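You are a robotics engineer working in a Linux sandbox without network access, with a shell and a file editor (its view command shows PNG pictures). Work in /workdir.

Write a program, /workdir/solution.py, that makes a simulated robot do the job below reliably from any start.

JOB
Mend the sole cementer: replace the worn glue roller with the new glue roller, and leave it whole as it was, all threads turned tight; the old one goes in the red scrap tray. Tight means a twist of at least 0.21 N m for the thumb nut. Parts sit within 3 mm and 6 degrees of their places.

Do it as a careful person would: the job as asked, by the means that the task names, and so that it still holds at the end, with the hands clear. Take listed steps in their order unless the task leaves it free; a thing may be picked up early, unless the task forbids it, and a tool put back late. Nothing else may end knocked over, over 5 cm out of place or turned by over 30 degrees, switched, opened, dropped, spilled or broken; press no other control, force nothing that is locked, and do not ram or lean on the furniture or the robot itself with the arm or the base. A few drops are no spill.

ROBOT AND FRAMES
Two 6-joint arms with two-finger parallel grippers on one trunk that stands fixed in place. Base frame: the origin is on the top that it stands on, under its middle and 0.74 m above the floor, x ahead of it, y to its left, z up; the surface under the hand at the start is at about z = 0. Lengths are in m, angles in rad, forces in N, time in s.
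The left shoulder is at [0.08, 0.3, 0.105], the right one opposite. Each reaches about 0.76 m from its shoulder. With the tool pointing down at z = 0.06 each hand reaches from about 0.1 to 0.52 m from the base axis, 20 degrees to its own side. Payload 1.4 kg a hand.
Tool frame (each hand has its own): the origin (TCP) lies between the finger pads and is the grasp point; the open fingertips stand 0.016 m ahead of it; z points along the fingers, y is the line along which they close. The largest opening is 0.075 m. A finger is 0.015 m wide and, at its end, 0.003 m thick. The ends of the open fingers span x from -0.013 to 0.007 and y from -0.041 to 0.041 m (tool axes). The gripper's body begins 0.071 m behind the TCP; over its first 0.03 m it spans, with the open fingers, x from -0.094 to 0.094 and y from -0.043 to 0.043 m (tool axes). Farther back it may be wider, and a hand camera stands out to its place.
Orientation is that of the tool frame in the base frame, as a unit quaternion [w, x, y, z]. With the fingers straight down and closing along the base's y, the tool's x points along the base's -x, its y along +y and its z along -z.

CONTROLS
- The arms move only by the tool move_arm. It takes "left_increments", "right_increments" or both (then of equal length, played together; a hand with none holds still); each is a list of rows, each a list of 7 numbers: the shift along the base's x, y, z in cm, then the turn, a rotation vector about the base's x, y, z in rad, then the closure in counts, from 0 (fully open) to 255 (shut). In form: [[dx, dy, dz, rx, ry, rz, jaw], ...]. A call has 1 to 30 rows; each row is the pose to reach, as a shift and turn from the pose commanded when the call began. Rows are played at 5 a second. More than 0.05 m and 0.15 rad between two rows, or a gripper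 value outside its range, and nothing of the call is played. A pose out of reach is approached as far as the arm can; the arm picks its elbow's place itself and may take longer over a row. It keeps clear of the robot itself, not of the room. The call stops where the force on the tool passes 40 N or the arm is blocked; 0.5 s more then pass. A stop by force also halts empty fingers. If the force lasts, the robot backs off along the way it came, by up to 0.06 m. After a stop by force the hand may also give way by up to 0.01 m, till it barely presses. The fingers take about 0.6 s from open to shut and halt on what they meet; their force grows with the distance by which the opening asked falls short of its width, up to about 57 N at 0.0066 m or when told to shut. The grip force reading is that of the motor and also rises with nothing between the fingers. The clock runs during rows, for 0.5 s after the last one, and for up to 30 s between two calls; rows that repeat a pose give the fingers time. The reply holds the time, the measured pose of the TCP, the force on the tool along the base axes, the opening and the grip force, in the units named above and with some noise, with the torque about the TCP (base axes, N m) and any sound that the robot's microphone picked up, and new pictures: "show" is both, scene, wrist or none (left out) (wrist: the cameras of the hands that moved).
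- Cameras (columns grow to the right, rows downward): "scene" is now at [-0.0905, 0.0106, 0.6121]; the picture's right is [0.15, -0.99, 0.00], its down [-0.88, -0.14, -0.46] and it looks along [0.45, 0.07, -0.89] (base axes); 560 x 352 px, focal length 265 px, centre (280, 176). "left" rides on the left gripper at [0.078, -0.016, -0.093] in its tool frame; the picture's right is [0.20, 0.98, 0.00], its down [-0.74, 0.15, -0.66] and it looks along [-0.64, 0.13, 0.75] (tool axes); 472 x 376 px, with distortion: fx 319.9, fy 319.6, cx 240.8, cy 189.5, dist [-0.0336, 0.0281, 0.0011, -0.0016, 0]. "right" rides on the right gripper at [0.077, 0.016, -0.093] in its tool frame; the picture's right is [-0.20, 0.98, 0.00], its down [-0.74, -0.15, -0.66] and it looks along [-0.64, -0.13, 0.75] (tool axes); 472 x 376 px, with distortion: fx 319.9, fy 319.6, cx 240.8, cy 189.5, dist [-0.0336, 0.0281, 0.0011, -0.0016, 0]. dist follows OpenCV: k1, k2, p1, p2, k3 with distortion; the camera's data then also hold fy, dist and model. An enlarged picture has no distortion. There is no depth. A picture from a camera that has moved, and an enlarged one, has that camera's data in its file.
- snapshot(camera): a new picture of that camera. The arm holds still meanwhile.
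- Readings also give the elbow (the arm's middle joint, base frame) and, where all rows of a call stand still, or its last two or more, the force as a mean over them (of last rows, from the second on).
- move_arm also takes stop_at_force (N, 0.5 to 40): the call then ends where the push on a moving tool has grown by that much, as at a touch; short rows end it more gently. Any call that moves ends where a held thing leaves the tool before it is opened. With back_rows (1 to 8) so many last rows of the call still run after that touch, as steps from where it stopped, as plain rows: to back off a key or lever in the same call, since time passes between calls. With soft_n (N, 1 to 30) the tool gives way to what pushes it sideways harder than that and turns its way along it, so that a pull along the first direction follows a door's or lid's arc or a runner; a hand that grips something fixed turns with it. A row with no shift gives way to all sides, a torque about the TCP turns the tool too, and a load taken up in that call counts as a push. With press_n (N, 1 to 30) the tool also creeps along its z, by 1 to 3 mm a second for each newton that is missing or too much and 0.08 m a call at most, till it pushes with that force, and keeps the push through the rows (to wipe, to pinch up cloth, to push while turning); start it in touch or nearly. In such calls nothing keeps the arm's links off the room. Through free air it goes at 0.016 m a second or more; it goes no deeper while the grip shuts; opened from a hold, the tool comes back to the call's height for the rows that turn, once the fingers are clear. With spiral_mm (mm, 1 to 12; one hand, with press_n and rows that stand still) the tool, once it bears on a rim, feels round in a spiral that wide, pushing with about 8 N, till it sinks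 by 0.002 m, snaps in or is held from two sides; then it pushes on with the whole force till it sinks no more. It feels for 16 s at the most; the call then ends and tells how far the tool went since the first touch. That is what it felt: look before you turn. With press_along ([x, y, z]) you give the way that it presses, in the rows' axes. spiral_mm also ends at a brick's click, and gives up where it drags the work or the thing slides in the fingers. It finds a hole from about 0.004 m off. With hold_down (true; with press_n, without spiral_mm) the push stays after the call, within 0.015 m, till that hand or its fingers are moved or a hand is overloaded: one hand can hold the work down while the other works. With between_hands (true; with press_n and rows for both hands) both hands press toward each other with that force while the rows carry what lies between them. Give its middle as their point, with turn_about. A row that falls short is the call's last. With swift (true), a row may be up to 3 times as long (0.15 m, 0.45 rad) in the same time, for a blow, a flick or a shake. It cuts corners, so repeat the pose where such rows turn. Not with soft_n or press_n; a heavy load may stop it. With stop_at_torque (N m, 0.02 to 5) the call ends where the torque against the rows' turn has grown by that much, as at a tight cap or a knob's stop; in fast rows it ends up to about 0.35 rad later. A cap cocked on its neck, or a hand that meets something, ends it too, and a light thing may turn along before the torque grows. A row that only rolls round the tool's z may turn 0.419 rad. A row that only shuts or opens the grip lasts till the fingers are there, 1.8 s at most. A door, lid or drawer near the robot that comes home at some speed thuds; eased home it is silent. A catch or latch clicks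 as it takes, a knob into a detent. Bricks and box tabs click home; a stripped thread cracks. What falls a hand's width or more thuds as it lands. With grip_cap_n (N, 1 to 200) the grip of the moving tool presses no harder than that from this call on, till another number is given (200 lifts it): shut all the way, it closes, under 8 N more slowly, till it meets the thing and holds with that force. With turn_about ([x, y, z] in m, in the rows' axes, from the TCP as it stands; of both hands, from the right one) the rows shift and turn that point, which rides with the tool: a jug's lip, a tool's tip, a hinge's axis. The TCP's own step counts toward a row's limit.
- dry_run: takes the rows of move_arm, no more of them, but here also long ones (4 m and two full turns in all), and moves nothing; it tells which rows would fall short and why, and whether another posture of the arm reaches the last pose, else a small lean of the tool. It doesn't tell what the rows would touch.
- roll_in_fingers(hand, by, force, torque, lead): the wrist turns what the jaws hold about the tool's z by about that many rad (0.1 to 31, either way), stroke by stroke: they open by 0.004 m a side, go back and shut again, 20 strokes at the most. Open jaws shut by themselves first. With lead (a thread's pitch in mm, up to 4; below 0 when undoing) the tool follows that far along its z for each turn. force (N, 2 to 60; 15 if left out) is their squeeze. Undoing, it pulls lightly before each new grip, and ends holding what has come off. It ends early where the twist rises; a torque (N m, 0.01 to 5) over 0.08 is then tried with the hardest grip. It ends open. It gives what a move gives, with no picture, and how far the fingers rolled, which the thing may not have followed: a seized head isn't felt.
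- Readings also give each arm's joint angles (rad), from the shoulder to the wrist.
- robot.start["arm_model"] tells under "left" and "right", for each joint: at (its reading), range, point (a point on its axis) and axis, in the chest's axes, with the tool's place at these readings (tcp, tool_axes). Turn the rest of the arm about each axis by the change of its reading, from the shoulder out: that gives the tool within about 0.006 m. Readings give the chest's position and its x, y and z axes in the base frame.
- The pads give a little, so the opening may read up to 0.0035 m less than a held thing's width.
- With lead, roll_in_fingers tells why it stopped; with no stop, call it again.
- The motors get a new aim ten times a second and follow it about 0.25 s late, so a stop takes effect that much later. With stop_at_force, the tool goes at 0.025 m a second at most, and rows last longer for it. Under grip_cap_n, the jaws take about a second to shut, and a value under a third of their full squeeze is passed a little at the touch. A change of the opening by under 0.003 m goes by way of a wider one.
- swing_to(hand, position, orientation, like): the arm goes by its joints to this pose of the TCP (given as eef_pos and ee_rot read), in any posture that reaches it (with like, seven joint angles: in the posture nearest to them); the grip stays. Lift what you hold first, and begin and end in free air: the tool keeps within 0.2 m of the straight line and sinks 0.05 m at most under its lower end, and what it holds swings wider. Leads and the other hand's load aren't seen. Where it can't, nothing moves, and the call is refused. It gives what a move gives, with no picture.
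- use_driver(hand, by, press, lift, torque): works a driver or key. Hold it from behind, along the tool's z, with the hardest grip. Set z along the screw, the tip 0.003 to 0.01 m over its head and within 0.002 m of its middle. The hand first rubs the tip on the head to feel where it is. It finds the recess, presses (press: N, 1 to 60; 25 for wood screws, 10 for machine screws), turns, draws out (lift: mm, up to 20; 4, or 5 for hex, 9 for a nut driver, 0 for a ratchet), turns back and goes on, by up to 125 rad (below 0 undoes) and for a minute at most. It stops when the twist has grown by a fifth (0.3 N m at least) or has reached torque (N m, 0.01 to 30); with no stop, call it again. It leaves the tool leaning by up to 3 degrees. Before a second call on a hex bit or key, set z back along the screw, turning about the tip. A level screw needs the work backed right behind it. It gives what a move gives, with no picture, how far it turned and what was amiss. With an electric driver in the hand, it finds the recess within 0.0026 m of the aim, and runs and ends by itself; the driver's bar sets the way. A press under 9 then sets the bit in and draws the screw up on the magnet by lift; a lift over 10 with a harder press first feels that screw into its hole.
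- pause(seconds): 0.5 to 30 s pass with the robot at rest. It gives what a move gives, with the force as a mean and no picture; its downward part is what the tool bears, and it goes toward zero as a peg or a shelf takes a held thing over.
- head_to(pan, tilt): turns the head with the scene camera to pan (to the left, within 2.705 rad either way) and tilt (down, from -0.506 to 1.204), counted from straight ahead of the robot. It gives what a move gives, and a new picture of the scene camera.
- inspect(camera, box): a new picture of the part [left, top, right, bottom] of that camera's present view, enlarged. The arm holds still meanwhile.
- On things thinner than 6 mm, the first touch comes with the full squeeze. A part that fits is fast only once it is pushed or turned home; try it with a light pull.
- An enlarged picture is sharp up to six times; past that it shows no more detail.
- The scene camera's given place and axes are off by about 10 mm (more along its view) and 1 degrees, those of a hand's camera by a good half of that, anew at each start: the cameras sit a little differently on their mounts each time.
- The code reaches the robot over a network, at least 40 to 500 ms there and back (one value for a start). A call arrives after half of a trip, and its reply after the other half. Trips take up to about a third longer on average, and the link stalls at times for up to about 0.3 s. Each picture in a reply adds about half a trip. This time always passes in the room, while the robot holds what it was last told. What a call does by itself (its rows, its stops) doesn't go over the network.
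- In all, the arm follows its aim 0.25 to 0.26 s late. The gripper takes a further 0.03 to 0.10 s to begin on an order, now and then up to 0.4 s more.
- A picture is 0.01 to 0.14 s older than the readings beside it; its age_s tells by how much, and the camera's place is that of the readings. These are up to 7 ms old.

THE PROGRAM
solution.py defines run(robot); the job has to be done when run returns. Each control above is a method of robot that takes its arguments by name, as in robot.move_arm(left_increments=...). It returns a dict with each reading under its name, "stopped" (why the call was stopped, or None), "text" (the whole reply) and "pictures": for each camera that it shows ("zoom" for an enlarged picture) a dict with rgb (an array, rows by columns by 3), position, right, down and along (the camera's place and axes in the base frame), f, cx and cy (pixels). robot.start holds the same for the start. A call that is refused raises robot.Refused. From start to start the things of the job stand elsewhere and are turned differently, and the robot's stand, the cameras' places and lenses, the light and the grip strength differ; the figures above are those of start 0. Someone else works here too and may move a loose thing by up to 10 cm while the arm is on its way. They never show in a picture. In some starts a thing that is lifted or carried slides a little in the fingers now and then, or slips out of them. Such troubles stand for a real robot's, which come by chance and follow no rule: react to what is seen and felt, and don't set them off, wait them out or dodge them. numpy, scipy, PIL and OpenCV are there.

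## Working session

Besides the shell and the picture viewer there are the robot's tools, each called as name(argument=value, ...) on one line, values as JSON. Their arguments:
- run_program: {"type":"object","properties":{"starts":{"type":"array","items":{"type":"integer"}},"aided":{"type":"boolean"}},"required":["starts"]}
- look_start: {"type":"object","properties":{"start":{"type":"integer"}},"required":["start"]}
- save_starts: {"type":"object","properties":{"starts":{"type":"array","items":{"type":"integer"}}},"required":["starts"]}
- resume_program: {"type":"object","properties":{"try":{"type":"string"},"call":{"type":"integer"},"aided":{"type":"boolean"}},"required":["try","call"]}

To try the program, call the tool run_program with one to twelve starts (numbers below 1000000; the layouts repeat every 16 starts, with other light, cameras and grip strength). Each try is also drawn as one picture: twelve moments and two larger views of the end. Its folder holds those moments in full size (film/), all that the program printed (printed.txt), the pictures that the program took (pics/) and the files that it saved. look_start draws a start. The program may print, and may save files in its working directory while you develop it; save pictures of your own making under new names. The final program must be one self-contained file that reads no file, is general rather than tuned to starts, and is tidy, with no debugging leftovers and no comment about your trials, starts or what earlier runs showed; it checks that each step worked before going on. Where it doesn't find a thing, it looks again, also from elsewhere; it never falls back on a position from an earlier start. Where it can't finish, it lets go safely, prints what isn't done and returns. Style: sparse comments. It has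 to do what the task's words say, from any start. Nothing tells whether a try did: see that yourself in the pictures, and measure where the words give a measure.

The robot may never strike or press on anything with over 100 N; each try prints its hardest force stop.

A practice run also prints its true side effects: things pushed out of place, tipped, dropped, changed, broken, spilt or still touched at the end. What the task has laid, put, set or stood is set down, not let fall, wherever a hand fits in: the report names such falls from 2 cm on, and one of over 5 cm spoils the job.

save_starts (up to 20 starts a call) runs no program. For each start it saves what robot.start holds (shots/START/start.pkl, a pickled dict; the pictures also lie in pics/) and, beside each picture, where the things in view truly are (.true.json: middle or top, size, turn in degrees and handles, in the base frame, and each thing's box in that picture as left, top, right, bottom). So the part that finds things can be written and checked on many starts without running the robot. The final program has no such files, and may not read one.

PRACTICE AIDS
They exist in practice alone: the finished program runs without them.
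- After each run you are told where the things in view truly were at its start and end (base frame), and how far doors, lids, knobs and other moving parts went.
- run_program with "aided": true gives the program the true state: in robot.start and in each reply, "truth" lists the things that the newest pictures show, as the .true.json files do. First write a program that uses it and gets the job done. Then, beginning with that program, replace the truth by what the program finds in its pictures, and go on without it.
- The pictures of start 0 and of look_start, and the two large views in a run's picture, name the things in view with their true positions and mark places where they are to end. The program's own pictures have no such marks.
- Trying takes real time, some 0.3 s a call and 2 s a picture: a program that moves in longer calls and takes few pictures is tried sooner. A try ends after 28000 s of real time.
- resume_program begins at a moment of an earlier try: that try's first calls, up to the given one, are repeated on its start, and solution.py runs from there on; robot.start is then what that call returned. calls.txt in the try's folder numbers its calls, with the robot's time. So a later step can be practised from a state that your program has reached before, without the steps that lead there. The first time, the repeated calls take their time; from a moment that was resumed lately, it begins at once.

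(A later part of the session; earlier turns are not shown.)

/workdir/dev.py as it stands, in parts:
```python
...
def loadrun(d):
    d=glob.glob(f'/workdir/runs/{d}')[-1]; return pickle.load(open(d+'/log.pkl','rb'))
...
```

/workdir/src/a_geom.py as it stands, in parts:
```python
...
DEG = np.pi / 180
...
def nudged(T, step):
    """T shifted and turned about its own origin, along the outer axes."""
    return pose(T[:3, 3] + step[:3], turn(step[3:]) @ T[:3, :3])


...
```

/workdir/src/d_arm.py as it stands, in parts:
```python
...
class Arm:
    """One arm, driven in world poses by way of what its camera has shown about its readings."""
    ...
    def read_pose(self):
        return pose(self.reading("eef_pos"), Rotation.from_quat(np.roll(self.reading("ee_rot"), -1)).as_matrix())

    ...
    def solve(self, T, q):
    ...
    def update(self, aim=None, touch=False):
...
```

```bash
cd /workdir && cat dev.py show.py mont.py; ls runs; ls runs/010_start6
```

```text
import glob,pickle,sys,time
for _f in sorted(glob.glob('/workdir/src/*.py')): exec(compile(open(_f).read(),_f,'exec'))
np.set_printoptions(precision=2,suppress=True,linewidth=200)
M0=pose([.175,.07,0])
def whole(m):
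    F,P,N,B=m
    return [(F,M0),(P,shifted(M0,[0,0,.132])),(N,shifted(M0,[.024,.066,.1335])),(N,shifted(M0,[-.024,-.066,.1335])),(B,shifted(M0,[0,.084,.094])),(B,M0@pose([0,-.084,.094],turn(Z*np.pi)))]
def draw(view,bodies,others=(),sc=2,gam=0.75,label=''):
    im=cv2.resize((255*(np.clip(view.rgb,0,255)/255)**gam).astype(np.uint8)[...,::-1],None,fx=sc,fy=sc,interpolation=cv2.INTER_CUBIC)
    cs,_=cv2.findContours(cv2.resize(view.hidden,None,fx=sc,fy=sc),cv2.RETR_LIST,cv2.CHAIN_APPROX_SIMPLE); cv2.drawContours(im,cs,-1,(255,0,255),1)
    t=Trace(view,bodies,others); o,c=t.measure(3)
    for p,oo,cc in zip(t.pixels,o,c):
        cv2.circle(im,tuple(int(round(x*16)) for x in (p+.5)*sc-.5),16,(0,255,0) if abs(oo)<1.5 and cc>.4 else (0,0,255),-1,cv2.LINE_AA,4)
    cv2.putText(im,label,(3,14),0,0.5,(0,255,255),1)
    return im
def mont(ims,nc,out='tmp/a.png'):
    H=max(i.shape[0] for i in ims); W=max(i.shape[1] for i in ims); nr=(len(ims)+nc-1)//nc
    M=np.zeros((nr*H,nc*W,3),np.uint8)
    for k,im in enumerate(ims): M[k//nc*H:k//nc*H+im.shape[0],k%nc*W:k%nc*W+im.shape[1]]=im
    cv2.imwrite(out,M)
def tcp(r,h):
    q=r[h+'_ee_rot']; return pose(r[h+'_eef_pos'],Rotation.from_quat([*q[1:],q[0]]).as_matrix())
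def mmdeg(s): return np.r_[s[:3]/MM,s[3:]/DEG]
def fk2(m,q):
    T=pose([0,0,.105]); ax=[];pt=[]
    for a,p,q0,qq in zip(m['axis'],m['point'],m['at'],q):
        a=np.array(a,float);p=np.array(p)
        if not a.any(): continue
        a=unit(a); ax.append(T[:3,:3]@a); pt.append(apply(T,p)); R=turn(a*(qq-q0)); T=T@pose(p-R@p,R)
    T=T@pose(m['tcp'],turn(rotvec(np.array(m['tool_axes']).T))); ax=np.array(ax);pt=np.array(pt)
    return T,np.c_[np.cross(ax,T[:3,3]-pt),ax].T,ax,pt
def move_pts(P,idx,B0,B1):
    S0=[(s,T) for sh,T in B0 for s in sh]; S1=[(s,T) for sh,T in B1 for s in sh]; Q=P.copy()
    for k in np.unique(idx):
        (a,Ta),(b,Tb)=S0[k],S1[k]; m=idx==k; l=apply(inv(Ta),P[m])-a.centre
        if isinstance(a,Outline):
            l=l+a.centre; d=np.diff(a.points,axis=0); u=np.clip(((l[:,None]-a.points[:-1])*d).sum(-1)/(d*d).sum(-1),0,1)
            j=norm(a.points[:-1]+u[...,None]*d-l[:,None]).argmin(1); u=u[np.arange(len(j)),j][:,None]
            l=b.points[j]*(1-u)+b.points[j+1]*u-b.centre
        elif isinstance(a,Box): l=l/a.half*b.half
        else: l=l*(a.along*b.half/a.half+(1-a.along)*b.radius/a.radius)
        Q[m]=apply(Tb,l+b.centre)
    return Q
def bundle(items,p,free,iters=(4,3,3,2),ps=2.0,anchor=None):
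    """items: (view, fn(p)->bodies)"""
    p0=dict(p); n=len(free)
    for reach in iters:
        H=np.eye(n)/ps**2; g=np.array([(p0[k]-p[k])/ps**2 for k in free]); keep=[]; cache={}; rr=[]
        for item in items:
            group=item if isinstance(item,list) else [item]; parts=[]
            for v,fn in group[::-1]:
                v.T=group[0][0].T
                if fn not in cache: cache[fn]=(fn(p),[fn({**p,k:p[k]+.01}) for k in free])
                B0,Bs=cache[fn]; t=Trace(v,B0,getattr(v,'others',()),pitch=4); o,c=t.measure(reach)
                w=t.weight*c/(1+(o/(reach*.4))**2)**2/4
                A=np.einsum('ni,nik->nk',t.across,t.flow(v.T))
                B=np.array([((v.project(move_pts(t.points,t.solid,B0,b))-t.pixels)*t.across).sum(1)/.01 for b in Bs]).T
                parts.append((o,w,A,B))
            o,w,A,B=[np.concatenate(x) for x in zip(*parts)]
            Ai=np.linalg.inv(A.T@(A*w[:,None])+np.diag((spread(3,1) if anchor is None else anchor)**-2)); AB=A.T@(B*w[:,None]); Ao=A.T@(w*o)
            if anchor is not None: Ao=Ao+gap(inv(v.read)@v.T,np.eye(4))/anchor**2
            H+=B.T@(B*w[:,None])-AB.T@Ai@AB; g+=B.T@(w*o)-AB.T@Ai@Ao; keep.append((v,Ai,AB,Ao)); rr.append(np.sqrt((w*o*o).sum()/w.sum()))
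        d=np.linalg.solve(H,g)
        for k,x in zip(free,d): p[k]+=x
        for v,Ai,AB,Ao in keep:
            s=Ai@(Ao-AB@d); v.T=v.T@inv(pose(s[:3],turn(s[3:])))
        print('rms %.3f'%np.mean(rr),end=' ')
    print('\n'+' '.join(f'{k}={p[k]:.1f}({s:.1f})' for k,s in zip(free,np.sqrt(np.diag(np.linalg.inv(H))))))
def q6(r,h): return np.delete(np.array(r[h+'_joint angles'],float),2)
def ik2(m,T,q):
    q=q.copy()
    for _ in range(12):
        T0,J,_,_=fk2(m,np.insert(q,2,0)); q+=np.linalg.solve(J,gap(T,T0))
    return q
def note(*a,**k): pass
def say(*a): print(*a)
def loadrun(d):
    d=glob.glob(f'/workdir/runs/{d}')[-1]; return pickle.load(open(d+'/log.pkl','rb'))
def getview(R,call,cam=None):
    ps=R['log'][call][2]['pictures']; p=dict(ps[cam] if cam else list(ps.values())[0]); p['rgb']=cv2.imdecode(p['rgb'],1)[...,::-1]; return View(p)
def unpack(bs):
    out=[]
    for sh,T in bs:
        S=[]
        for n,d in sh: o=object.__new__(globals()[n]); o.__dict__.update(d); S.append(o)
        out.append((S,T))
    return out
def getnote(R,i):
    n=R['notes'][i]; v=getview(R,n['call'],n['cam']); v.T=n['T']; v.hidden=cv2.imdecode(n['hidden'],0); return v,unpack(n['bodies']),unpack(n['others'])
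# show.py RUNGLOB ncols scale items...   item: N (note overlay), rN (note raw), cN (call picture raw)
from dev import *
R=loadrun(sys.argv[1]); nc=int(sys.argv[2]); sc=float(sys.argv[3]); ims=[]
for a in sys.argv[4:]:
    if '_' in a: R=loadrun(a); continue
    if a[0] in 'rc':
        v=getnote(R,int(a[1:]))[0] if a[0]=='r' else getview(R,int(a[1:])-1)
        p=R['log'][v.call if hasattr(v,'call') else (R['notes'][int(a[1:])]['call'] if a[0]=='r' else int(a[1:])-1)][2]['pictures']; im=cv2.imdecode(list(p.values())[0]['rgb'],1)
        im=cv2.resize((255*(im/255)**.75).astype(np.uint8),None,fx=sc,fy=sc,interpolation=cv2.INTER_CUBIC); cv2.putText(im,a,(3,14),0,.5,(0,255,255),1); ims.append(im)
    else: n=R['notes'][int(a)]; ims.append(draw(*getnote(R,int(a)),sc=sc,label=f"{a} {n['kind']} {n['match']:.2f}"))
mont(ims,nc)
import sys,cv2,numpy as np
out=sys.argv[1]; nc=int(sys.argv[2]); sc=float(sys.argv[3]); fs=sys.argv[4:]
ims=[cv2.imread(f) for f in fs]
H=max(i.shape[0] for i in ims); W=max(i.shape[1] for i in ims)
nr=(len(ims)+nc-1)//nc
M=np.zeros((nr*H,nc*W,3),np.uint8)
for k,(im,f) in enumerate(zip(ims,fs)):
    cv2.putText(im,f.split('/')[-1][:-4],(3,14),0,0.5,(0,255,255),1)
    M[k//nc*H:k//nc*H+im.shape[0],k%nc*W:k%nc*W+im.shape[1]]=im
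cv2.imwrite(out,cv2.resize(M,None,fx=sc,fy=sc,interpolation=cv2.INTER_CUBIC if sc>1 else cv2.INTER_AREA))
002_start1
003_start13
004_start0
005_start0
005_start11
005_start13
005_start6
009_start1
009_start2
009_start3
009_start4
010_start6
calls.txt
film
film.png
log.pkl
log.txt
pics
printed.txt
solution.py
```

```bash
cd /workdir && cat runs/010_start6/log.txt | cut -c1-220; ls runs/010_start6/film runs/010_start6/pics
```

```text
[1] #0 survey sole cementer 0.82 [153.2  67.2   6.6   0.2   0.3   1.3]
[3]  machine  0.84 [156.1  66.6   0.    0.    0.    1. ]
[4]  mount left 0.83 [ 0.1 -3.6  8.  -0.1  0.1 -0. ]
[5]  mount right 0.90 [ 3.4  1.1 -6.5  0.2  0.1 -0.1]
[7] #1 sight left n=274 w=1.3 sd=0.5 0.80 [-11.6  10.6  -4.4   4.1   0.3  -1.6]
[9] #2 sight left n=322 w=1.3 sd=0.4 0.73 [ 0.  -0.5  0.4  0.5 -0.  -0.2]
[11] #3 sight left n=283 w=1.3 sd=0.5 0.74 [ 0.5 -1.1  0.8  0.1 -0.1 -0.2]
[13] #4 sight left n=221 w=1.3 sd=0.4 0.79 [2.4 0.8 1.4 0.  0.4 0.1]
[15] #5 sight left n=276 w=1.3 sd=0.3 0.77 [ 2.  -0.1 -0.5  0.3  0.2  0.1]
[16] e0 [-1.6  1.3 -1.4 -0.2 -0.   0.1]
[22] e1 6 [ 0.3 -0.6 -1.3 -0.3 -0.1  0.1]
[23] #6 sight left n=284 w=1.3 sd=0.3 0.76 [-0.1 -0.8  0.1 -0.   0.1 -0.3]
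[24] gripped 0.0291 16.1 [-0.8 -0.4 -1.4 -0.2 -0.1 -0. ]
[25] turned -120 0.0291 [-0.5 -0.8 -1.6  0.1 -0.2 -0.6] [-4.1  3.6 -4.3] [-17. -15.  -1.]
[26] turned -105 0.0291 [-0.3 -1.  -1.5  0.2 -0.   0.1] [-2.9  2.8 -1.1] [ -9. -13.  -7.]
[27] turned -40 0.0291 [ 0.2 -0.5 -1.5  0.4  0.  -0.2] [-0.4  1.  -0.6] [-6. -1. -4.]
[28] turned 40 0.0288 [-0.4  1.3 -1.4  0.7  0.1 -0.2] [ 0.9  0.7 -0.3] [-25. -12. -10.]
[29] #7 sight left n=163 w=1.3 sd=0.4 0.77 [ 1.3 -0.5  0.2 -0.3 -0.   0.1]
[29] [([151, 4, 134], -90.0, 0), ([199, 136, 134], 77.0, 0)]
[32] e0 [-1.2  0.2 -1.3 -0.2 -0.1  0.3]
[38] e1 6 [-1.2  0.3 -1.9  0.1  0.1 -0.1]
[39] gripped 0.028 15.9 [-0.8  0.  -1.7 -0.1  0.  -0.3]
[40] turned -120 0.0277 [-0.8 -0.1 -1.9  0.2  0.1 -0.5] [-1.2  1.3  0.4] [12.  7. -2.]
[41] turned -105 0.0277 [-0.5 -0.2 -1.9 -0.1  0.  -0.5] [-3.3  0.5  0.7] [  0. -13.  -8.]
[42] turned -40 0.0274 [-0.2  0.2 -1.5  0.1 -0.3 -0.9] [ 0.2  0.4 -0.4] [-16.  17. -10.]
[43] turned 40 0.0274 [-0.3  0.3 -1.2  0.4 -0.5 -0.3] [ 1.3 -2.5  2. ] [ 0.  2. -8.]
[44] #8 sight left n=153 w=1.3 sd=0.4 0.73 [ 0.1 -0.3  0.  -0.1 -0.  -0.1]
[44] [([151, 4, 134], -90.0, 0), ([199, 136, 135], -118.0, 0)]
[47] e0 [-1.8  0.5 -1.4 -0.2 -0.2 -0.1]
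[52] e1 5 [-0.2 -0.2 -0.7 -0.1  0.   0.1]
[53] gripped 0.0283 16.2 [-0.3 -0.2 -0.5 -0.2 -0.2 -0.1]
[55] turned 40 0.028 [ 0.4  0.6 -0.5  0.7 -0.5 -0.5] [ 1.3 -1.3  1.3] [-13. -17.  -9.]
[56] #9 sight left n=152 w=1.3 sd=0.4 0.73 [-0.  -0.3  0.  -0.  -0.1 -0.1]
[56] [([151, 4, 134], -90.0, 0), ([199, 136, 135], 55.0, 0)]
[59] e0 [-1.1 -0.9 -0.3 -0.2 -0.3  0. ]
[65] e1 6 [-1.1  0.3 -1.9 -0.   0.1 -0. ]
[66] gripped 0.0291 15.9 [-0.7  0.6 -3.3  0.2 -0.   0.1]
[68] turned 40 0.0291 [-0.2 -0.2 -2.4  0.5  0.3 -0.6] [ 2.6 -0.9  0.7] [-15.  -6.  -9.]
[69] #10 sight left n=152 w=1.3 sd=0.4 0.74 [ 0.2  0.3 -0.1 -0.  -0.1 -0.1]
[69] [([151, 4, 134], -90.0, 0), ([199, 136, 136], -135.0, 0)]
[72] e0 [-0.9  0.8 -1.5 -0.1 -0.3 -0.4]
[78] e1 6 [-0.7  0.2 -1.2 -0.1 -0.1  0.2]
[79] gripped 0.0291 17.2 [-0.5  0.  -2.1  0.2  0.2  0.1]
[81] turned 40 0.0291 [ 0.3  0.2 -1.2  0.2 -0.6 -0.4] [ 1.  -2.9  1.8] [11.  1. -8.]
[82] #11 sight left n=155 w=1.3 sd=0.4 0.74 [ 0.1  0.4 -0.1  0.  -0.   0. ]
[82] [([151, 4, 134], -90.0, 0), ([199, 136, 136], 33.0, 0)]
[84]    >> roll_in_fingers None ['fingers rolled: -0.314', 'strokes: 2']
[84] [ 8.9 -8.  -2.1 -3.3 -2.9 22.2] 0.075
[85] #12 sight left n=123 w=1.3 sd=0.4 0.72 [ 1.3 -1.7  1.  -0.3 -0.2  0. ]
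[85] [([151, 4, 134], -90.0, 0), ([199, 136, 136], 48.0, 0)]
[86]    >> roll_in_fingers None ['fingers rolled: -0.279', 'strokes: 3']
[86] [ 4.5 -0.3 -1.4 -2.3 -2.4 30.6] 0.075
[87] #13 sight left n=120 w=1.3 sd=0.3 0.65 [-1.6  0.2 -0.4  0.2  0.3 -0.1]
[87] [([151, 4, 134], -90.0, 0), ([199, 136, 137], 64.0, 0)]
[87] real 305 cpu 10
runs/010_start6/film:
00_0s.png
01_5s.png
02_19s.png
03_29s.png
04_44s.png
05_57s.png
06_73s.png
07_87s.png
08_100s.png
09_115s.png
10_183s.png
11_250s.png

runs/010_start6/pics:
000_left.json
000_left.png
000_right.json
000_right.png
000_scene.json
000_scene.png
001_scene.json
001_scene.png
002_scene.json
002_scene.png
003_zoom.json
003_zoom.png
004_left.json
004_left.png
005_right.json
005_right.png
007_left.json
007_left.png
010_left.json
010_left.png
012_left.json
012_left.png
015_left.json
015_left.png
017_left.json
017_left.png
026_left.json
026_left.png
034_left.json
034_left.png
052_left.json
052_left.png
067_left.json
067_left.png
083_left.json
083_left.png
099_left.json
099_left.png
103_left.json
103_left.png
106_left.json
106_left.png
```

View /workdir/start0/pics/000_scene.png

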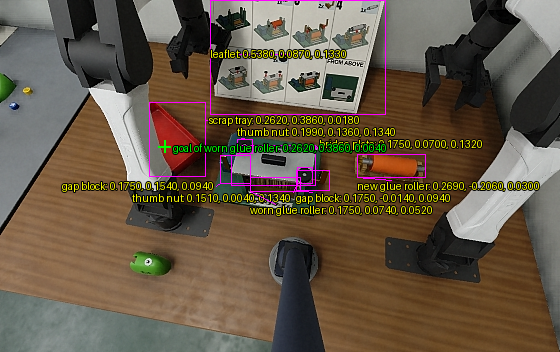

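View /workdir/runs/010_start6/film.png

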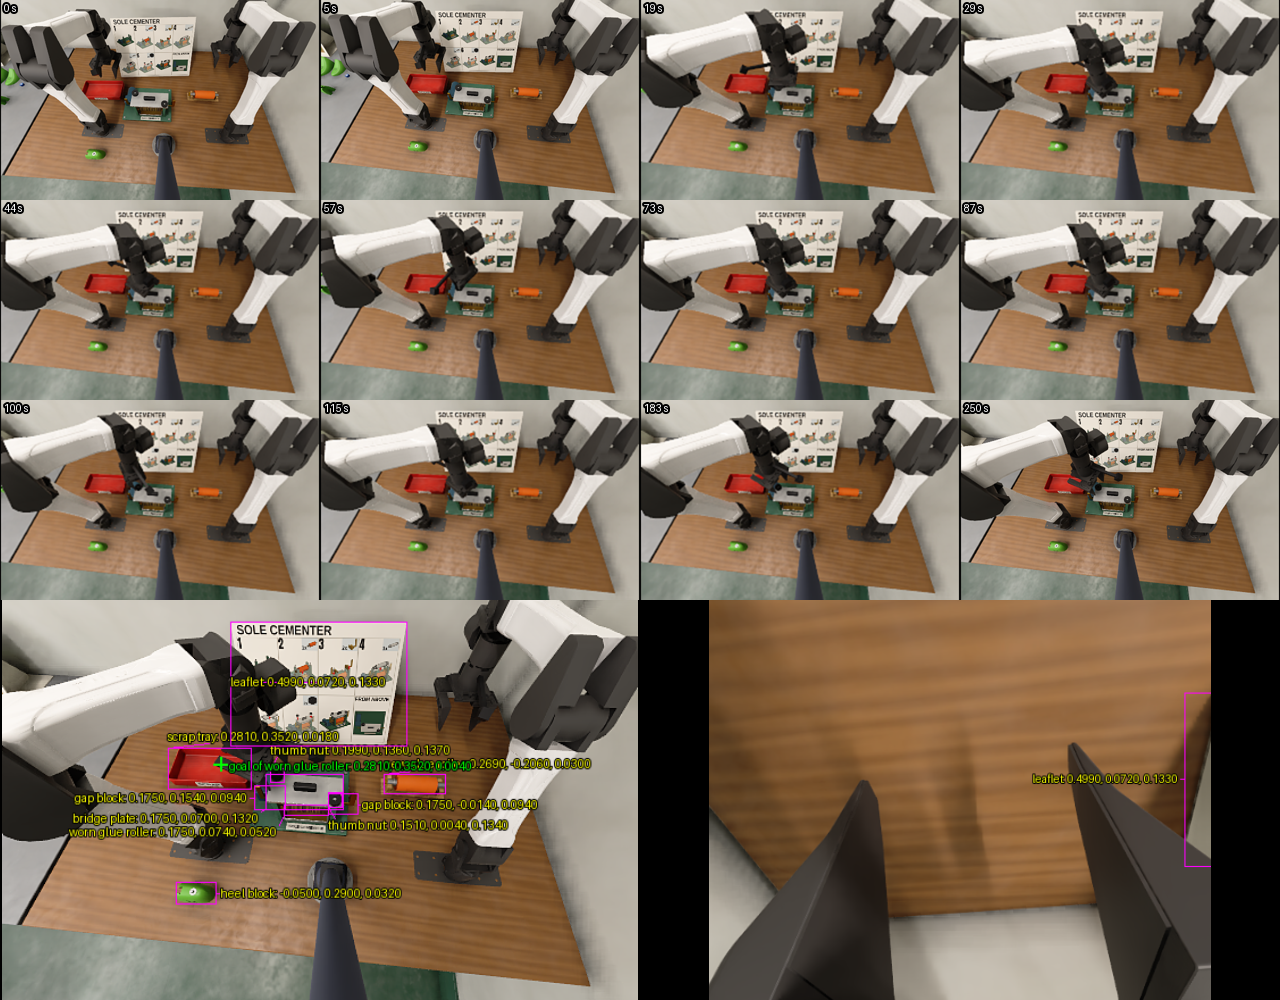

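```bash
cd /workdir && python3 show.py 010_start6 3 1.1 c3 r1 r2 r3 r6 r7 && ls runs/002_start1/pics runs/003_start13/pics runs/004_start0/pics | head -120
```

```text
runs/002_start1/pics:
000_left.json
000_left.png
000_right.json
000_right.png
000_scene.json
000_scene.png

runs/003_start13/pics:
000_left.json
000_left.png
000_right.json
000_right.png
000_scene.json
000_scene.png
001_scene.json
001_scene.png
002_zoom.json
002_zoom.png
003_zoom.json
003_zoom.png
004_zoom.json
004_zoom.png
005_zoom.json
005_zoom.png
006_zoom.json
006_zoom.png
007_zoom.json
007_zoom.png
008_zoom.json
008_zoom.png

runs/004_start0/pics:
000_left.json
000_left.png
000_right.json
000_right.png
000_scene.json
000_scene.png
001_scene.json
001_scene.png
002_zoom.json
002_zoom.png
005_left.json
005_left.png
010_left.json
010_left.png
011_scene.json
011_scene.png
012_zoom.json
012_zoom.png
017_right.json
017_right.png
020_right.json
020_right.png
063_left.json
063_left.png
067_right.json
067_right.png
070_right.json
070_right.png
071_scene.json
071_scene.png
```

View /workdir/tmp/a.png

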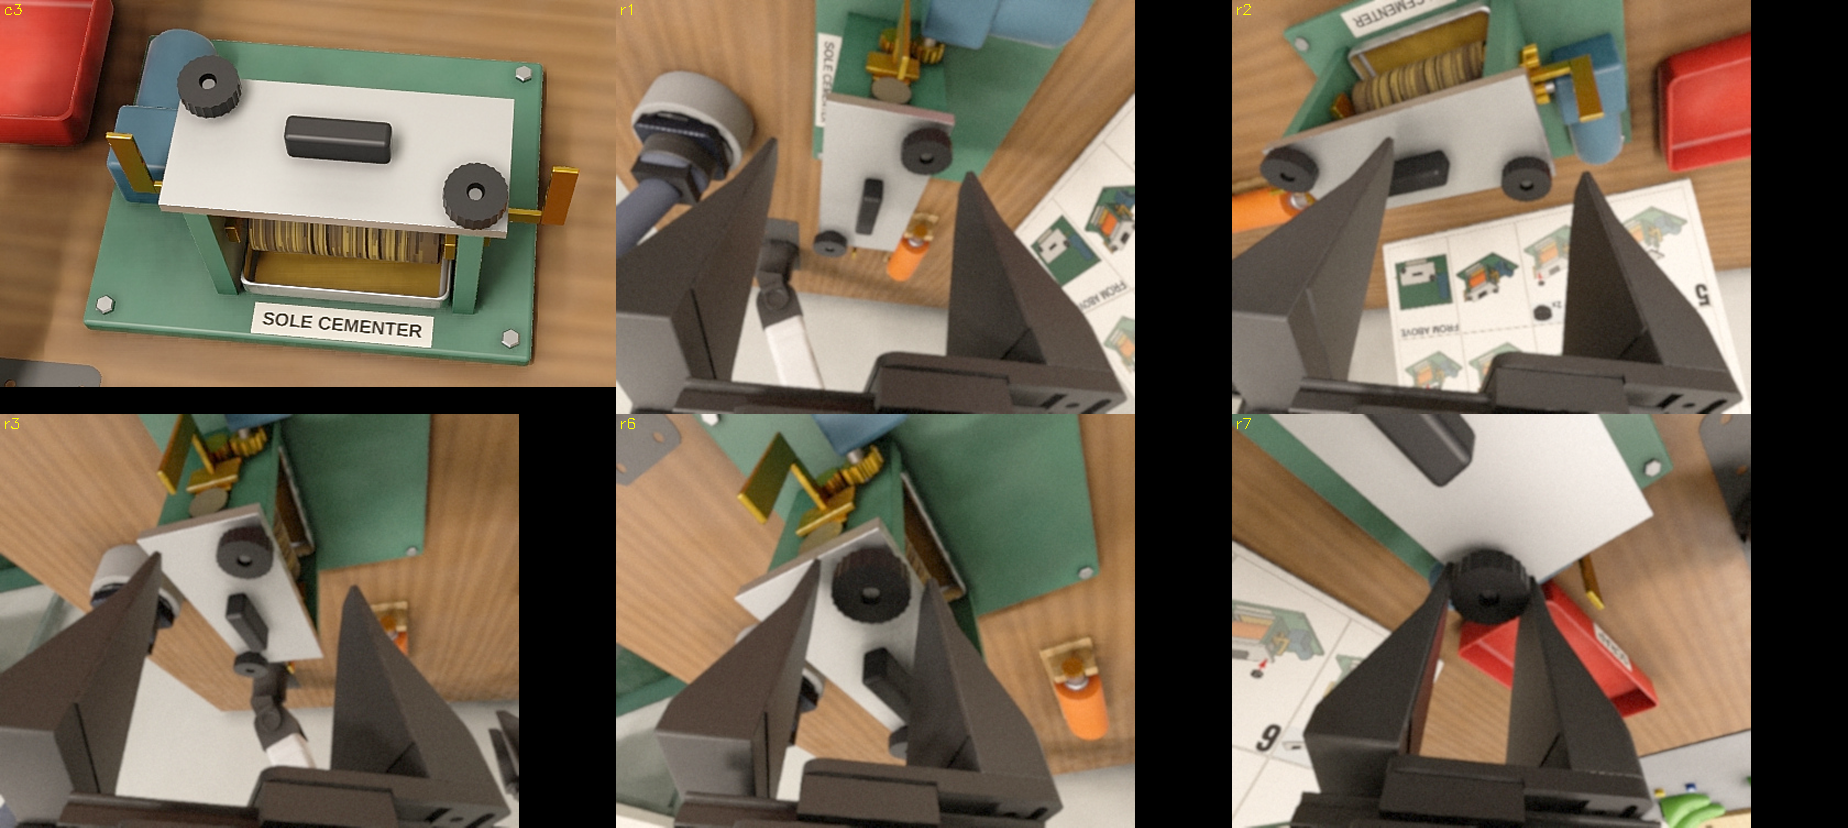

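```bash
cd /workdir && python3 mont.py tmp/b.png 3 1.15 runs/003_start13/pics/00[3-8]_zoom.png
```

```text
(no output)
```

View /workdir/tmp/b.png

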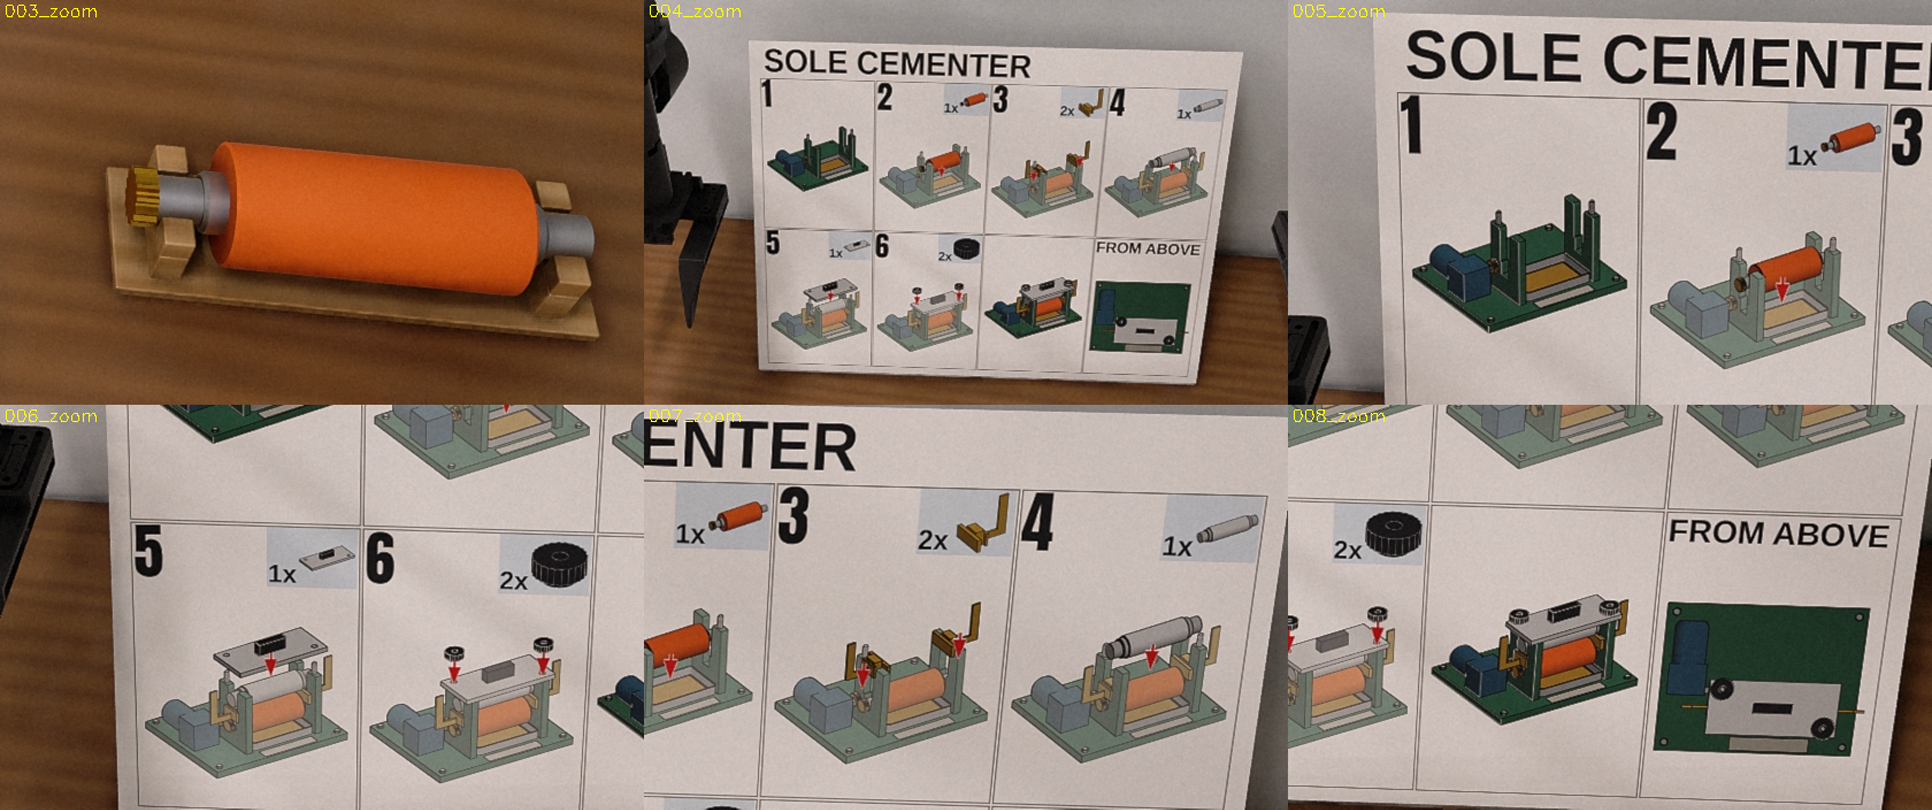

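```bash
cd /workdir && cat > t8.py <<'E'
from dev import *
class FakeLink:
    def __init__(s,r): s.readings=dict(r)
def cmd_track(R,h):
    L=FakeLink(R['start']); a=Arm(L,h); C=a.read_pose(); qc=a.q.copy(); q=a.q.copy(); out=[]
    for i,(name,k,r) in enumerate(R['log']):
        L.readings.update(r)
        if name=='move_arm' and h+'_increments' in k:
            rows=k[h+'_increments']
            for row in rows:
                C2=nudged(C,np.array(row[:6])*[.01,.01,.01,1,1,1]); qc=a.solve(C2,qc)
            C=C2; q=a.solve(a.read_pose(),qc); out.append((i+1,len(rows),qc.copy(),q.copy(),r))
    return a,out
if __name__=='__main__':
    R=loadrun(sys.argv[1]); h=sys.argv[2]; a,out=cmd_track(R,h); pq=pc=a.q
    for i,n,qc,q,r in out:
        print(i,n,'%.1f'%r['time'],'dc',(qc-pc)/DEG,'dq',(q-pq)/DEG,'c-q',(qc-q)/DEG); pq,pc=q,qc
E
python3 t8.py 010_start6 left | head -62
```

```text
6 15 9.5 dc [ 51.05 -30.43   2.65  11.25 -12.01 -36.9 ] dq [ 50.86 -30.62   3.27  11.24 -11.46 -36.19] c-q [ 0.19  0.19 -0.63  0.01 -0.55 -0.71]
8 9 12.5 dc [14.03  7.08 -2.4  -1.03 17.86 74.11] dq [13.95  6.98 -2.38 -1.53 16.82 73.17] c-q [ 0.27  0.28 -0.64  0.51  0.49  0.23]
10 14 16.4 dc [ -26.45    4.11   -1.76    3.61  -25.63 -115.08] dq [ -26.07    4.31   -1.98    3.87  -24.83 -114.55] c-q [-0.11  0.08 -0.42  0.24 -0.3  -0.29]
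12 5 18.6 dc [16.57  4.66  2.63 -9.09 14.85 45.4 ] dq [16.27  4.19  2.68 -8.62 14.08 45.01] c-q [ 0.19  0.55 -0.47 -0.23  0.46  0.09]
14 6 20.9 dc [  3.44  -4.     4.52   2.4   -2.45 -37.34] dq [  3.41  -2.67   3.35   1.86  -1.68 -36.85] c-q [ 0.22 -0.78  0.7   0.31 -0.3  -0.4 ]
16 1 22.2 dc [ 0.35 -0.85  4.29 -4.4  -0.22  0.83] dq [ 0.34 -1.27  4.61 -3.69 -0.34  0.27] c-q [ 0.23 -0.36  0.38 -0.4  -0.18  0.16]
17 1 22.9 dc [-0.14  1.24 -1.1  -0.07  0.59  0.08] dq [-0.1   0.4  -0.17 -0.01  0.25  0.08] c-q [ 0.19  0.48 -0.54 -0.45  0.15  0.15]
18 1 23.7 dc [ 0.11  0.09 -0.16  0.01 -0.2  -0.03] dq [ 0.11  0.16 -0.04 -0.01 -0.09  0.11] c-q [ 0.19  0.41 -0.66 -0.43  0.05  0.01]
19 1 24.5 dc [-0.22 -0.3  -0.12  0.07  0.1  -0.58] dq [-0.16 -0.05 -0.14  0.   -0.06 -0.5 ] c-q [ 0.13  0.16 -0.64 -0.37  0.2  -0.06]
20 1 25.2 dc [ 0.2  -0.07  0.11  0.07  0.16  0.61] dq [ 0.11 -0.03  0.02 -0.01  0.01  0.11] c-q [ 0.22  0.12 -0.54 -0.29  0.34  0.44]
21 1 26.0 dc [-0.05  0.06  0.    0.1   0.05  0.29] dq [ 0.04  0.13 -0.19  0.14  0.03  0.44] c-q [ 0.13  0.05 -0.35 -0.34  0.36  0.29]
22 1 26.8 dc [-0.18 -0.55  0.96 -0.24  0.03 -0.61] dq [-0.19 -0.14  0.19 -0.35 -0.05 -0.32] c-q [ 0.14 -0.35  0.42 -0.23  0.44 -0.  ]
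24 2 29.3 dc [-0.  0. -0.  0. -0. -0.] dq [ 0.22 -0.17  0.16  0.09  0.15  0.21] c-q [-0.08 -0.18  0.26 -0.32  0.29 -0.21]
25 2 30.2 dc [-0.69  1.48 -1.52 -1.07  0.69 10.27] dq [-0.48  0.89 -0.55 -1.01  0.84  9.19] c-q [-0.29  0.41 -0.72 -0.38  0.14  0.88]
26 3 31.4 dc [-1.27  1.02 -0.74 -1.33  1.04 14.01] dq [-1.26  1.27 -1.   -1.24  0.76 14.46] c-q [-0.29  0.16 -0.46 -0.47  0.43  0.42]
27 10 34.0 dc [-7.04  1.73 -1.56 -0.85  5.46 57.82] dq [-7.16  1.94 -1.5  -1.8   5.45 57.37] c-q [-0.18 -0.05 -0.53  0.48  0.43  0.87]
28 12 37.1 dc [-6.62 -4.41  3.73  6.46  4.09 73.46] dq [-6.54 -4.01  2.91  6.64  4.79 73.59] c-q [-0.25 -0.44  0.29  0.31 -0.26  0.74]
30 2 39.0 dc [ 0.  0.  0. -0.  0.  0.] dq [-0.23 -0.14  0.13 -0.04 -0.15  0.39] c-q [-0.02 -0.3   0.16  0.34 -0.11  0.35]
31 24 44.4 dc [  15.35    0.3    -0.32   -2.97  -11.32 -148.89] dq [  15.04    0.58   -0.65   -3.18  -11.   -148.04] c-q [ 0.28 -0.58  0.49  0.55 -0.43 -0.5 ]
32 1 45.2 dc [ 0.53 -0.49  0.43  0.87 -0.75 -6.94] dq [ 0.59 -0.69  0.65  0.8  -0.8  -6.72] c-q [ 0.22 -0.37  0.28  0.63 -0.39 -0.72]
33 1 46.0 dc [-0.32  1.2  -1.13  0.16  0.23 -0.22] dq [-0.23  0.33 -0.19  0.38 -0.02 -0.78] c-q [ 0.13  0.49 -0.66  0.41 -0.14 -0.15]
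34 1 46.7 dc [ 0.22 -0.05 -0.03 -0.8   0.3   0.6 ] dq [-0.14  0.14 -0.1  -0.14 -0.02 -0.13] c-q [ 0.49  0.3  -0.58 -0.26  0.18  0.59]
35 1 47.5 dc [ 0.15 -0.75  0.39 -0.11  0.08  0.71] dq [ 0.52 -0.17 -0.12 -0.18  0.29  1.15] c-q [ 0.11 -0.28 -0.08 -0.18 -0.03  0.14]
36 1 48.3 dc [-0.33  0.08  0.72  0.16 -0.41 -0.58] dq [-0.3   0.01  0.16 -0.   -0.25 -0.14] c-q [ 0.08 -0.21  0.49 -0.02 -0.18 -0.29]
37 1 49.1 dc [-0.13  0.06  0.04  0.18  0.28 -0.29] dq [ 0.15  0.05  0.15  0.02  0.14 -0.02] c-q [-0.2  -0.2   0.38  0.14 -0.04 -0.56]
38 1 49.8 dc [-0.13 -0.17 -0.58  0.11 -0.11 -0.27] dq [-0.15 -0.05  0.03  0.07 -0.14 -0.4 ] c-q [-0.18 -0.32 -0.23  0.18 -0.01 -0.42]
39 2 51.6 dc [-0.  0. -0. -0. -0. -0.] dq [-0.11 -0.1   0.01 -0.12 -0.05 -0.3 ] c-q [-0.07 -0.22 -0.24  0.3   0.03 -0.12]
40 2 53.1 dc [-0.6   1.52 -1.02 -1.57  0.66 10.14] dq [-0.42  0.99 -0.65 -0.92  0.74  9.51] c-q [-0.25  0.32 -0.61 -0.35 -0.05  0.51]
41 3 54.3 dc [-1.09  0.93 -0.68 -1.42  1.1  14.01] dq [-1.18  0.72 -0.56 -1.58  0.74 13.83] c-q [-0.16  0.53 -0.73 -0.19  0.31  0.69]
42 10 56.9 dc [-6.94  1.62 -1.32 -1.18  5.56 57.87] dq [-6.8   1.72 -1.4  -1.92  5.83 57.54] c-q [-0.29  0.43 -0.64  0.56  0.04  1.02]
43 12 59.9 dc [-6.23 -4.79  3.86  6.51  4.67 73.76] dq [-6.16 -3.87  2.77  6.62  4.98 74.46] c-q [-0.36 -0.49  0.45  0.45 -0.27  0.32]
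45 2 61.4 dc [ 0.  0.  0. -0.  0.  0.] dq [-0.12 -0.07  0.11  0.01 -0.11 -0.01] c-q [-0.24 -0.42  0.34  0.45 -0.16  0.33]
46 24 67.0 dc [  14.9     0.83   -0.73   -2.62  -11.91 -149.25] dq [  14.32    0.77   -0.77   -2.59  -11.72 -148.68] c-q [ 0.34 -0.36  0.38  0.41 -0.35 -0.24]
47 1 67.8 dc [ 0.56 -0.46  0.35  0.66 -0.44 -6.55] dq [ 0.83 -0.62  0.61  0.47 -0.3  -6.19] c-q [ 0.07 -0.19  0.12  0.61 -0.49 -0.6 ]
48 1 68.6 dc [-0.51  1.2  -1.12  0.16 -0.07 -0.06] dq [-0.47  0.3  -0.04  0.28 -0.12 -0.54] c-q [ 0.03  0.71 -0.97  0.49 -0.43 -0.12]
49 1 69.4 dc [-0.05  0.21 -0.36 -0.53  0.24  0.61] dq [ 0.17  0.35 -0.39 -0.14  0.13  0.48] c-q [-0.19  0.57 -0.94  0.1  -0.32  0.01]
50 1 70.2 dc [-0.1  -0.68  0.18  0.01 -0.12  0.05] dq [-0.33 -0.06 -0.1   0.09 -0.14 -0.11] c-q [ 0.04 -0.05 -0.66  0.02 -0.31  0.17]
51 1 70.9 dc [ 0.41 -0.39  0.68 -0.28  0.29  0.15] dq [ 0.46 -0.02 -0.02 -0.02  0.14  0.25] c-q [-0.01 -0.42  0.04 -0.24 -0.16  0.07]
52 1 71.7 dc [-0.29 -0.13  0.26 -0.05 -0.1  -0.47] dq [-0.42  0.03 -0.06  0.08 -0.14 -0.21] c-q [ 0.12 -0.59  0.36 -0.38 -0.12 -0.19]
53 2 73.5 dc [-0.  0. -0.  0. -0. -0.] dq [ 0.12 -0.23  0.12 -0.13  0.09 -0.13] c-q [ 0.   -0.35  0.23 -0.25 -0.22 -0.06]
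54 24 79.4 dc [-14.44   0.21  -0.03   2.15  12.06 149.2 ] dq [-14.2    0.28  -0.3    1.49  12.54 148.52] c-q [-0.24 -0.43  0.5   0.41 -0.7   0.62]
55 1 80.2 dc [-0.22 -0.48  0.35  0.87 -0.38  6.7 ] dq [-0.37 -0.37  0.28  0.96 -0.24  6.46] c-q [-0.09 -0.54  0.57  0.32 -0.84  0.86]
57 2 81.8 dc [ 0. -0.  0. -0.  0.  0.] dq [ 0.02 -0.08  0.11  0.03 -0.08  0.54] c-q [-0.11 -0.46  0.46  0.29 -0.76  0.33]
58 24 87.2 dc [  14.68    0.64   -0.56   -2.99  -11.6  -149.48] dq [  14.49    0.62   -0.39   -3.08  -11.95 -148.68] c-q [ 0.09 -0.45  0.29  0.37 -0.4  -0.47]
59 1 88.0 dc [ 0.5  -0.44  0.34  0.66 -0.4  -6.65] dq [ 0.59 -0.45  0.13  0.69 -0.22 -6.42] c-q [-0.   -0.44  0.5   0.34 -0.58 -0.7 ]
60 1 88.8 dc [-0.5   0.68  0.14  0.12 -0.09 -0.21] dq [-0.43  0.02  0.42  0.35 -0.35 -0.72] c-q [-0.08  0.22  0.22  0.11 -0.32 -0.19]
61 1 89.5 dc [-0.2   0.51 -1.11 -0.8   0.6   0.61] dq [-0.15  0.34 -0.27 -0.2   0.11  0.21] c-q [-0.12  0.39 -0.63 -0.49  0.16  0.2 ]
62 1 90.3 dc [ 0.17 -1.07 -0.02 -0.17  0.19  0.32] dq [ 0.34 -0.04 -0.15 -0.11  0.25  0.5 ] c-q [-0.29 -0.64 -0.5  -0.55  0.11  0.02]
63 1 91.1 dc [-0.15 -0.17  0.66 -0.07  0.11 -0.59] dq [-0.12 -0.41  0.03 -0.17 -0.07 -0.19] c-q [-0.32 -0.4   0.13 -0.45  0.28 -0.38]
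64 1 91.9 dc [-0.08  1.16  0.44  0.28  0.09  0.04] dq [-0.11  0.26  0.01  0.09 -0.09 -0.03] c-q [-0.29  0.5   0.56 -0.26  0.47 -0.31]
65 1 92.7 dc [-0.05 -0.12  0.09 -0.08  0.14  0.17] dq [-0.12 -0.08  0.24 -0.03 -0.   -0.13] c-q [-0.22  0.46  0.42 -0.31  0.61 -0.01]
66 2 94.4 dc [-0.  0. -0.  0. -0. -0.] dq [ 0.06  0.06  0.3  -0.28  0.37  0.14] c-q [-0.29  0.4   0.11 -0.03  0.24 -0.16]
67 24 99.8 dc [-15.1   -0.42  -0.46   2.2   10.98 148.41] dq [-14.94   0.54  -0.57   1.79  11.27 147.84] c-q [-0.45 -0.56  0.22  0.38 -0.04  0.41]
68 1 100.6 dc [ 0.27 -0.53  0.38  0.93 -0.24  6.67] dq [ 0.1  -0.42  0.27  0.81  0.17  6.54] c-q [-0.27 -0.66  0.34  0.51 -0.45  0.54]
70 2 102.2 dc [ 0. -0.  0. -0.  0.  0.] dq [ 0.14 -0.16  0.01  0.18  0.03  0.65] c-q [-0.41 -0.5   0.33  0.33 -0.48 -0.11]
71 24 107.7 dc [  15.12    0.45   -0.43   -3.07  -10.76 -148.74] dq [  14.65    0.33   -0.5    -3.39  -10.77 -148.1 ] c-q [ 0.06 -0.38  0.4   0.64 -0.47 -0.75]
72 1 108.5 dc [ 0.42 -0.48  0.35  1.   -0.97 -6.93] dq [ 0.39 -0.66  0.55  1.01 -0.83 -7.29] c-q [ 0.09 -0.2   0.2   0.63 -0.61 -0.38]
73 1 109.2 dc [-0.5   1.19 -1.12  0.11 -0.17  0.59] dq [-0.35  0.56 -0.11  0.16 -0.19  0.09] c-q [-0.07  0.43 -0.81  0.59 -0.59  0.12]
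74 1 110.0 dc [ 0.29 -0.82 -0.24 -0.32  0.08  0.28] dq [ 0.27  0.17 -0.44  0.12  0.02  0.28] c-q [-0.05 -0.55 -0.61  0.14 -0.52  0.13]
75 1 110.8 dc [-0.33 -0.38  1.09 -0.48  0.05  0.01] dq [-0.25 -0.65  0.18 -0.21 -0.07  0.11] c-q [-0.12 -0.28  0.31 -0.12 -0.4   0.03]
76 1 111.5 dc [ 0.25  1.19  0.03 -0.05  0.34 -0.39] dq [-0.05  0.67  0.09 -0.04 -0.07 -0.25] c-q [ 0.18  0.24  0.25 -0.13  0.01 -0.11]
77 1 112.3 dc [ 0.1  -1.19 -0.3   0.04  0.14  0.39] dq [ 0.27 -0.59 -0.05  0.02  0.2   0.2 ] c-q [ 0.01 -0.35  0.   -0.11 -0.05  0.09]
```

```bash
cd /workdir && head -12 runs/010_start6/calls.txt | cut -c1-200; tail -3 runs/010_start6/calls.txt | cut -c1-200; python3 - <<'E'
from dev import *
R=loadrun('010_start6')
print(R['log'][24][2]['text']); print(R['log'][24][2].keys()); print(R['start'].keys())
for t in R['start']['truth']: print(t)
E
python3 mont.py tmp/b.png 2 1.3 runs/010_start6/film/05_57s.png runs/010_start6/film/02_19s.png
```

```text
1 0.0 s snapshot
2 4.7 s head_to
3 4.8 s inspect
4 5.4 s snapshot
5 5.7 s snapshot
6 9.5 s move_arm
7 9.6 s snapshot
8 12.5 s move_arm
9 12.5 s snapshot
10 16.4 s move_arm
11 16.4 s snapshot
12 18.6 s move_arm
85 183.3 s snapshot
86 249.7 s roll_in_fingers
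87 249.7 s snapshot
time: 30.2
left_eef_pos: [0.1874, 0.124, 0.1444]
left_ee_rot: [0.061, 0.856, 0.51, -0.058]
left_contact_force: [-4.1, 3.6, -4.3]
left_ft_torque: [-0.17, -0.15, -0.01]
left_width: 0.0291
left_gripper_force: 16.3
left_joint angles: [1.028, -0.236, 0.0, 1.939, 1.316, 1.454, -1.033]
left_elbow: [0.0379, 0.336, 0.362]
right_eef_pos: [0.3978, -0.295, 0.1195]
right_ee_rot: [-0.014, 0.001, 1.0, 0.005]
right_contact_force: [-0.4, 0.6, -0.7]
right_ft_torque: [-0.02, -0.04, 0.01]
right_width: 0.075
right_gripper_force: 0.2
right_joint angles: [0.009, 0.457, 0.0, 1.286, 1.424, 1.56, 0.01]
right_elbow: [0.1971, -0.299, 0.3421]
left joints allow a turn about the tool's z of: [1.047, -3.316]
chest position: [-0.0001, -0.0001, 0.1048]
chest axes: [[1.0, 0.0, 0.0], [0.0, 1.0, 0.0], [0.0, 0.0, 1.0]]
head pan, tilt: [0.108, 1.126]
dict_keys(['stopped', 'text', 'time', 'left_eef_pos', 'left_ee_rot', 'left_contact_force', 'left_ft_torque', 'left_width', 'left_gripper_force', 'left_joint angles', 'left_elbow', 'right_eef_pos', 'right_ee_rot', 'right_contact_force', 'right_ft_torque', 'right_width', 'right_gripper_force', 'right_joint angles', 'right_elbow', "left joints allow a turn about the tool's z of", 'chest position', 'chest axes', 'head pan, tilt', 'truth', 'pictures'])
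dict_keys(['stopped', 'text', 'time', 'left_eef_pos', 'left_ee_rot', 'left_contact_force', 'left_ft_torque', 'left_width', 'left_gripper_force', 'left_joint angles', 'left_elbow', 'right_eef_pos', 'right_ee_rot', 'right_contact_force', 'right_ft_torque', 'right_width', 'right_gripper_force', 'right_joint angles', 'right_elbow', 'chest position', 'chest axes', 'head pan, tilt', 'truth', 'arm_model'])
{'name': 'new glue roller', 'centre': [0.269, -0.206, 0.03], 'size': [0.158, 0.044, 0.044], 'yaw': -90.0, 'tilt': 7, 'foot_top_z': [0.005, 0.055]}
{'name': 'bridge plate', 'centre': [0.175, 0.07, 0.132], 'size': [0.164, 0.072, 0.028], 'yaw': -90.0, 'tilt': 0, 'foot_top_z': [0.118, 0.146]}
{'name': 'gap block', 'centre': [0.175, -0.014, 0.094], 'size': [0.062, 0.052, 0.06], 'yaw': -90.0, 'tilt': 0, 'foot_top_z': [0.064, 0.124]}
{'name': 'gap block', 'centre': [0.175, 0.154, 0.094], 'size': [0.062, 0.052, 0.06], 'yaw': 90.0, 'tilt': 0, 'foot_top_z': [0.064, 0.124]}
{'name': 'thumb nut', 'centre': [0.151, 0.004, 0.134], 'size': [0.03, 0.03, 0.015], 'yaw': -90.0, 'tilt': 0, 'foot_top_z': [0.126, 0.141]}
{'name': 'thumb nut', 'centre': [0.199, 0.136, 0.134], 'size': [0.03, 0.03, 0.015], 'yaw': -90.0, 'tilt': 0, 'foot_top_z': [0.126, 0.141]}
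{'name': 'worn glue roller', 'centre': [0.175, 0.074, 0.052], 'size': [0.158, 0.044, 0.044], 'yaw': -90.0, 'tilt': 0, 'foot_top_z': [0.03, 0.074]}
{'name': 'red scrap tray', 'top': [0.281, 0.352, 0.004], 'size': [0.214, 0.104], 'yaw': -88.0}
{'name': 'scrap tray', 'centre': [0.281, 0.352, 0.018], 'size': [0.22, 0.11, 0.035], 'yaw': -88.0, 'tilt': 0, 'foot_top_z': [0.0, 0.035]}
{'name': 'leaflet', 'centre': [0.499, 0.072, 0.133], 'size': [0.42, 0.193, 0.265], 'yaw': -86.0, 'tilt': 0, 'foot_top_z': [0.0, 0.265]}
{'name': 'heel block', 'centre': [-0.05, 0.29, 0.032], 'size': [0.042, 0.061, 0.063], 'yaw': 179.0, 'tilt': 0, 'foot_top_z': [0.0, 0.063]}
```

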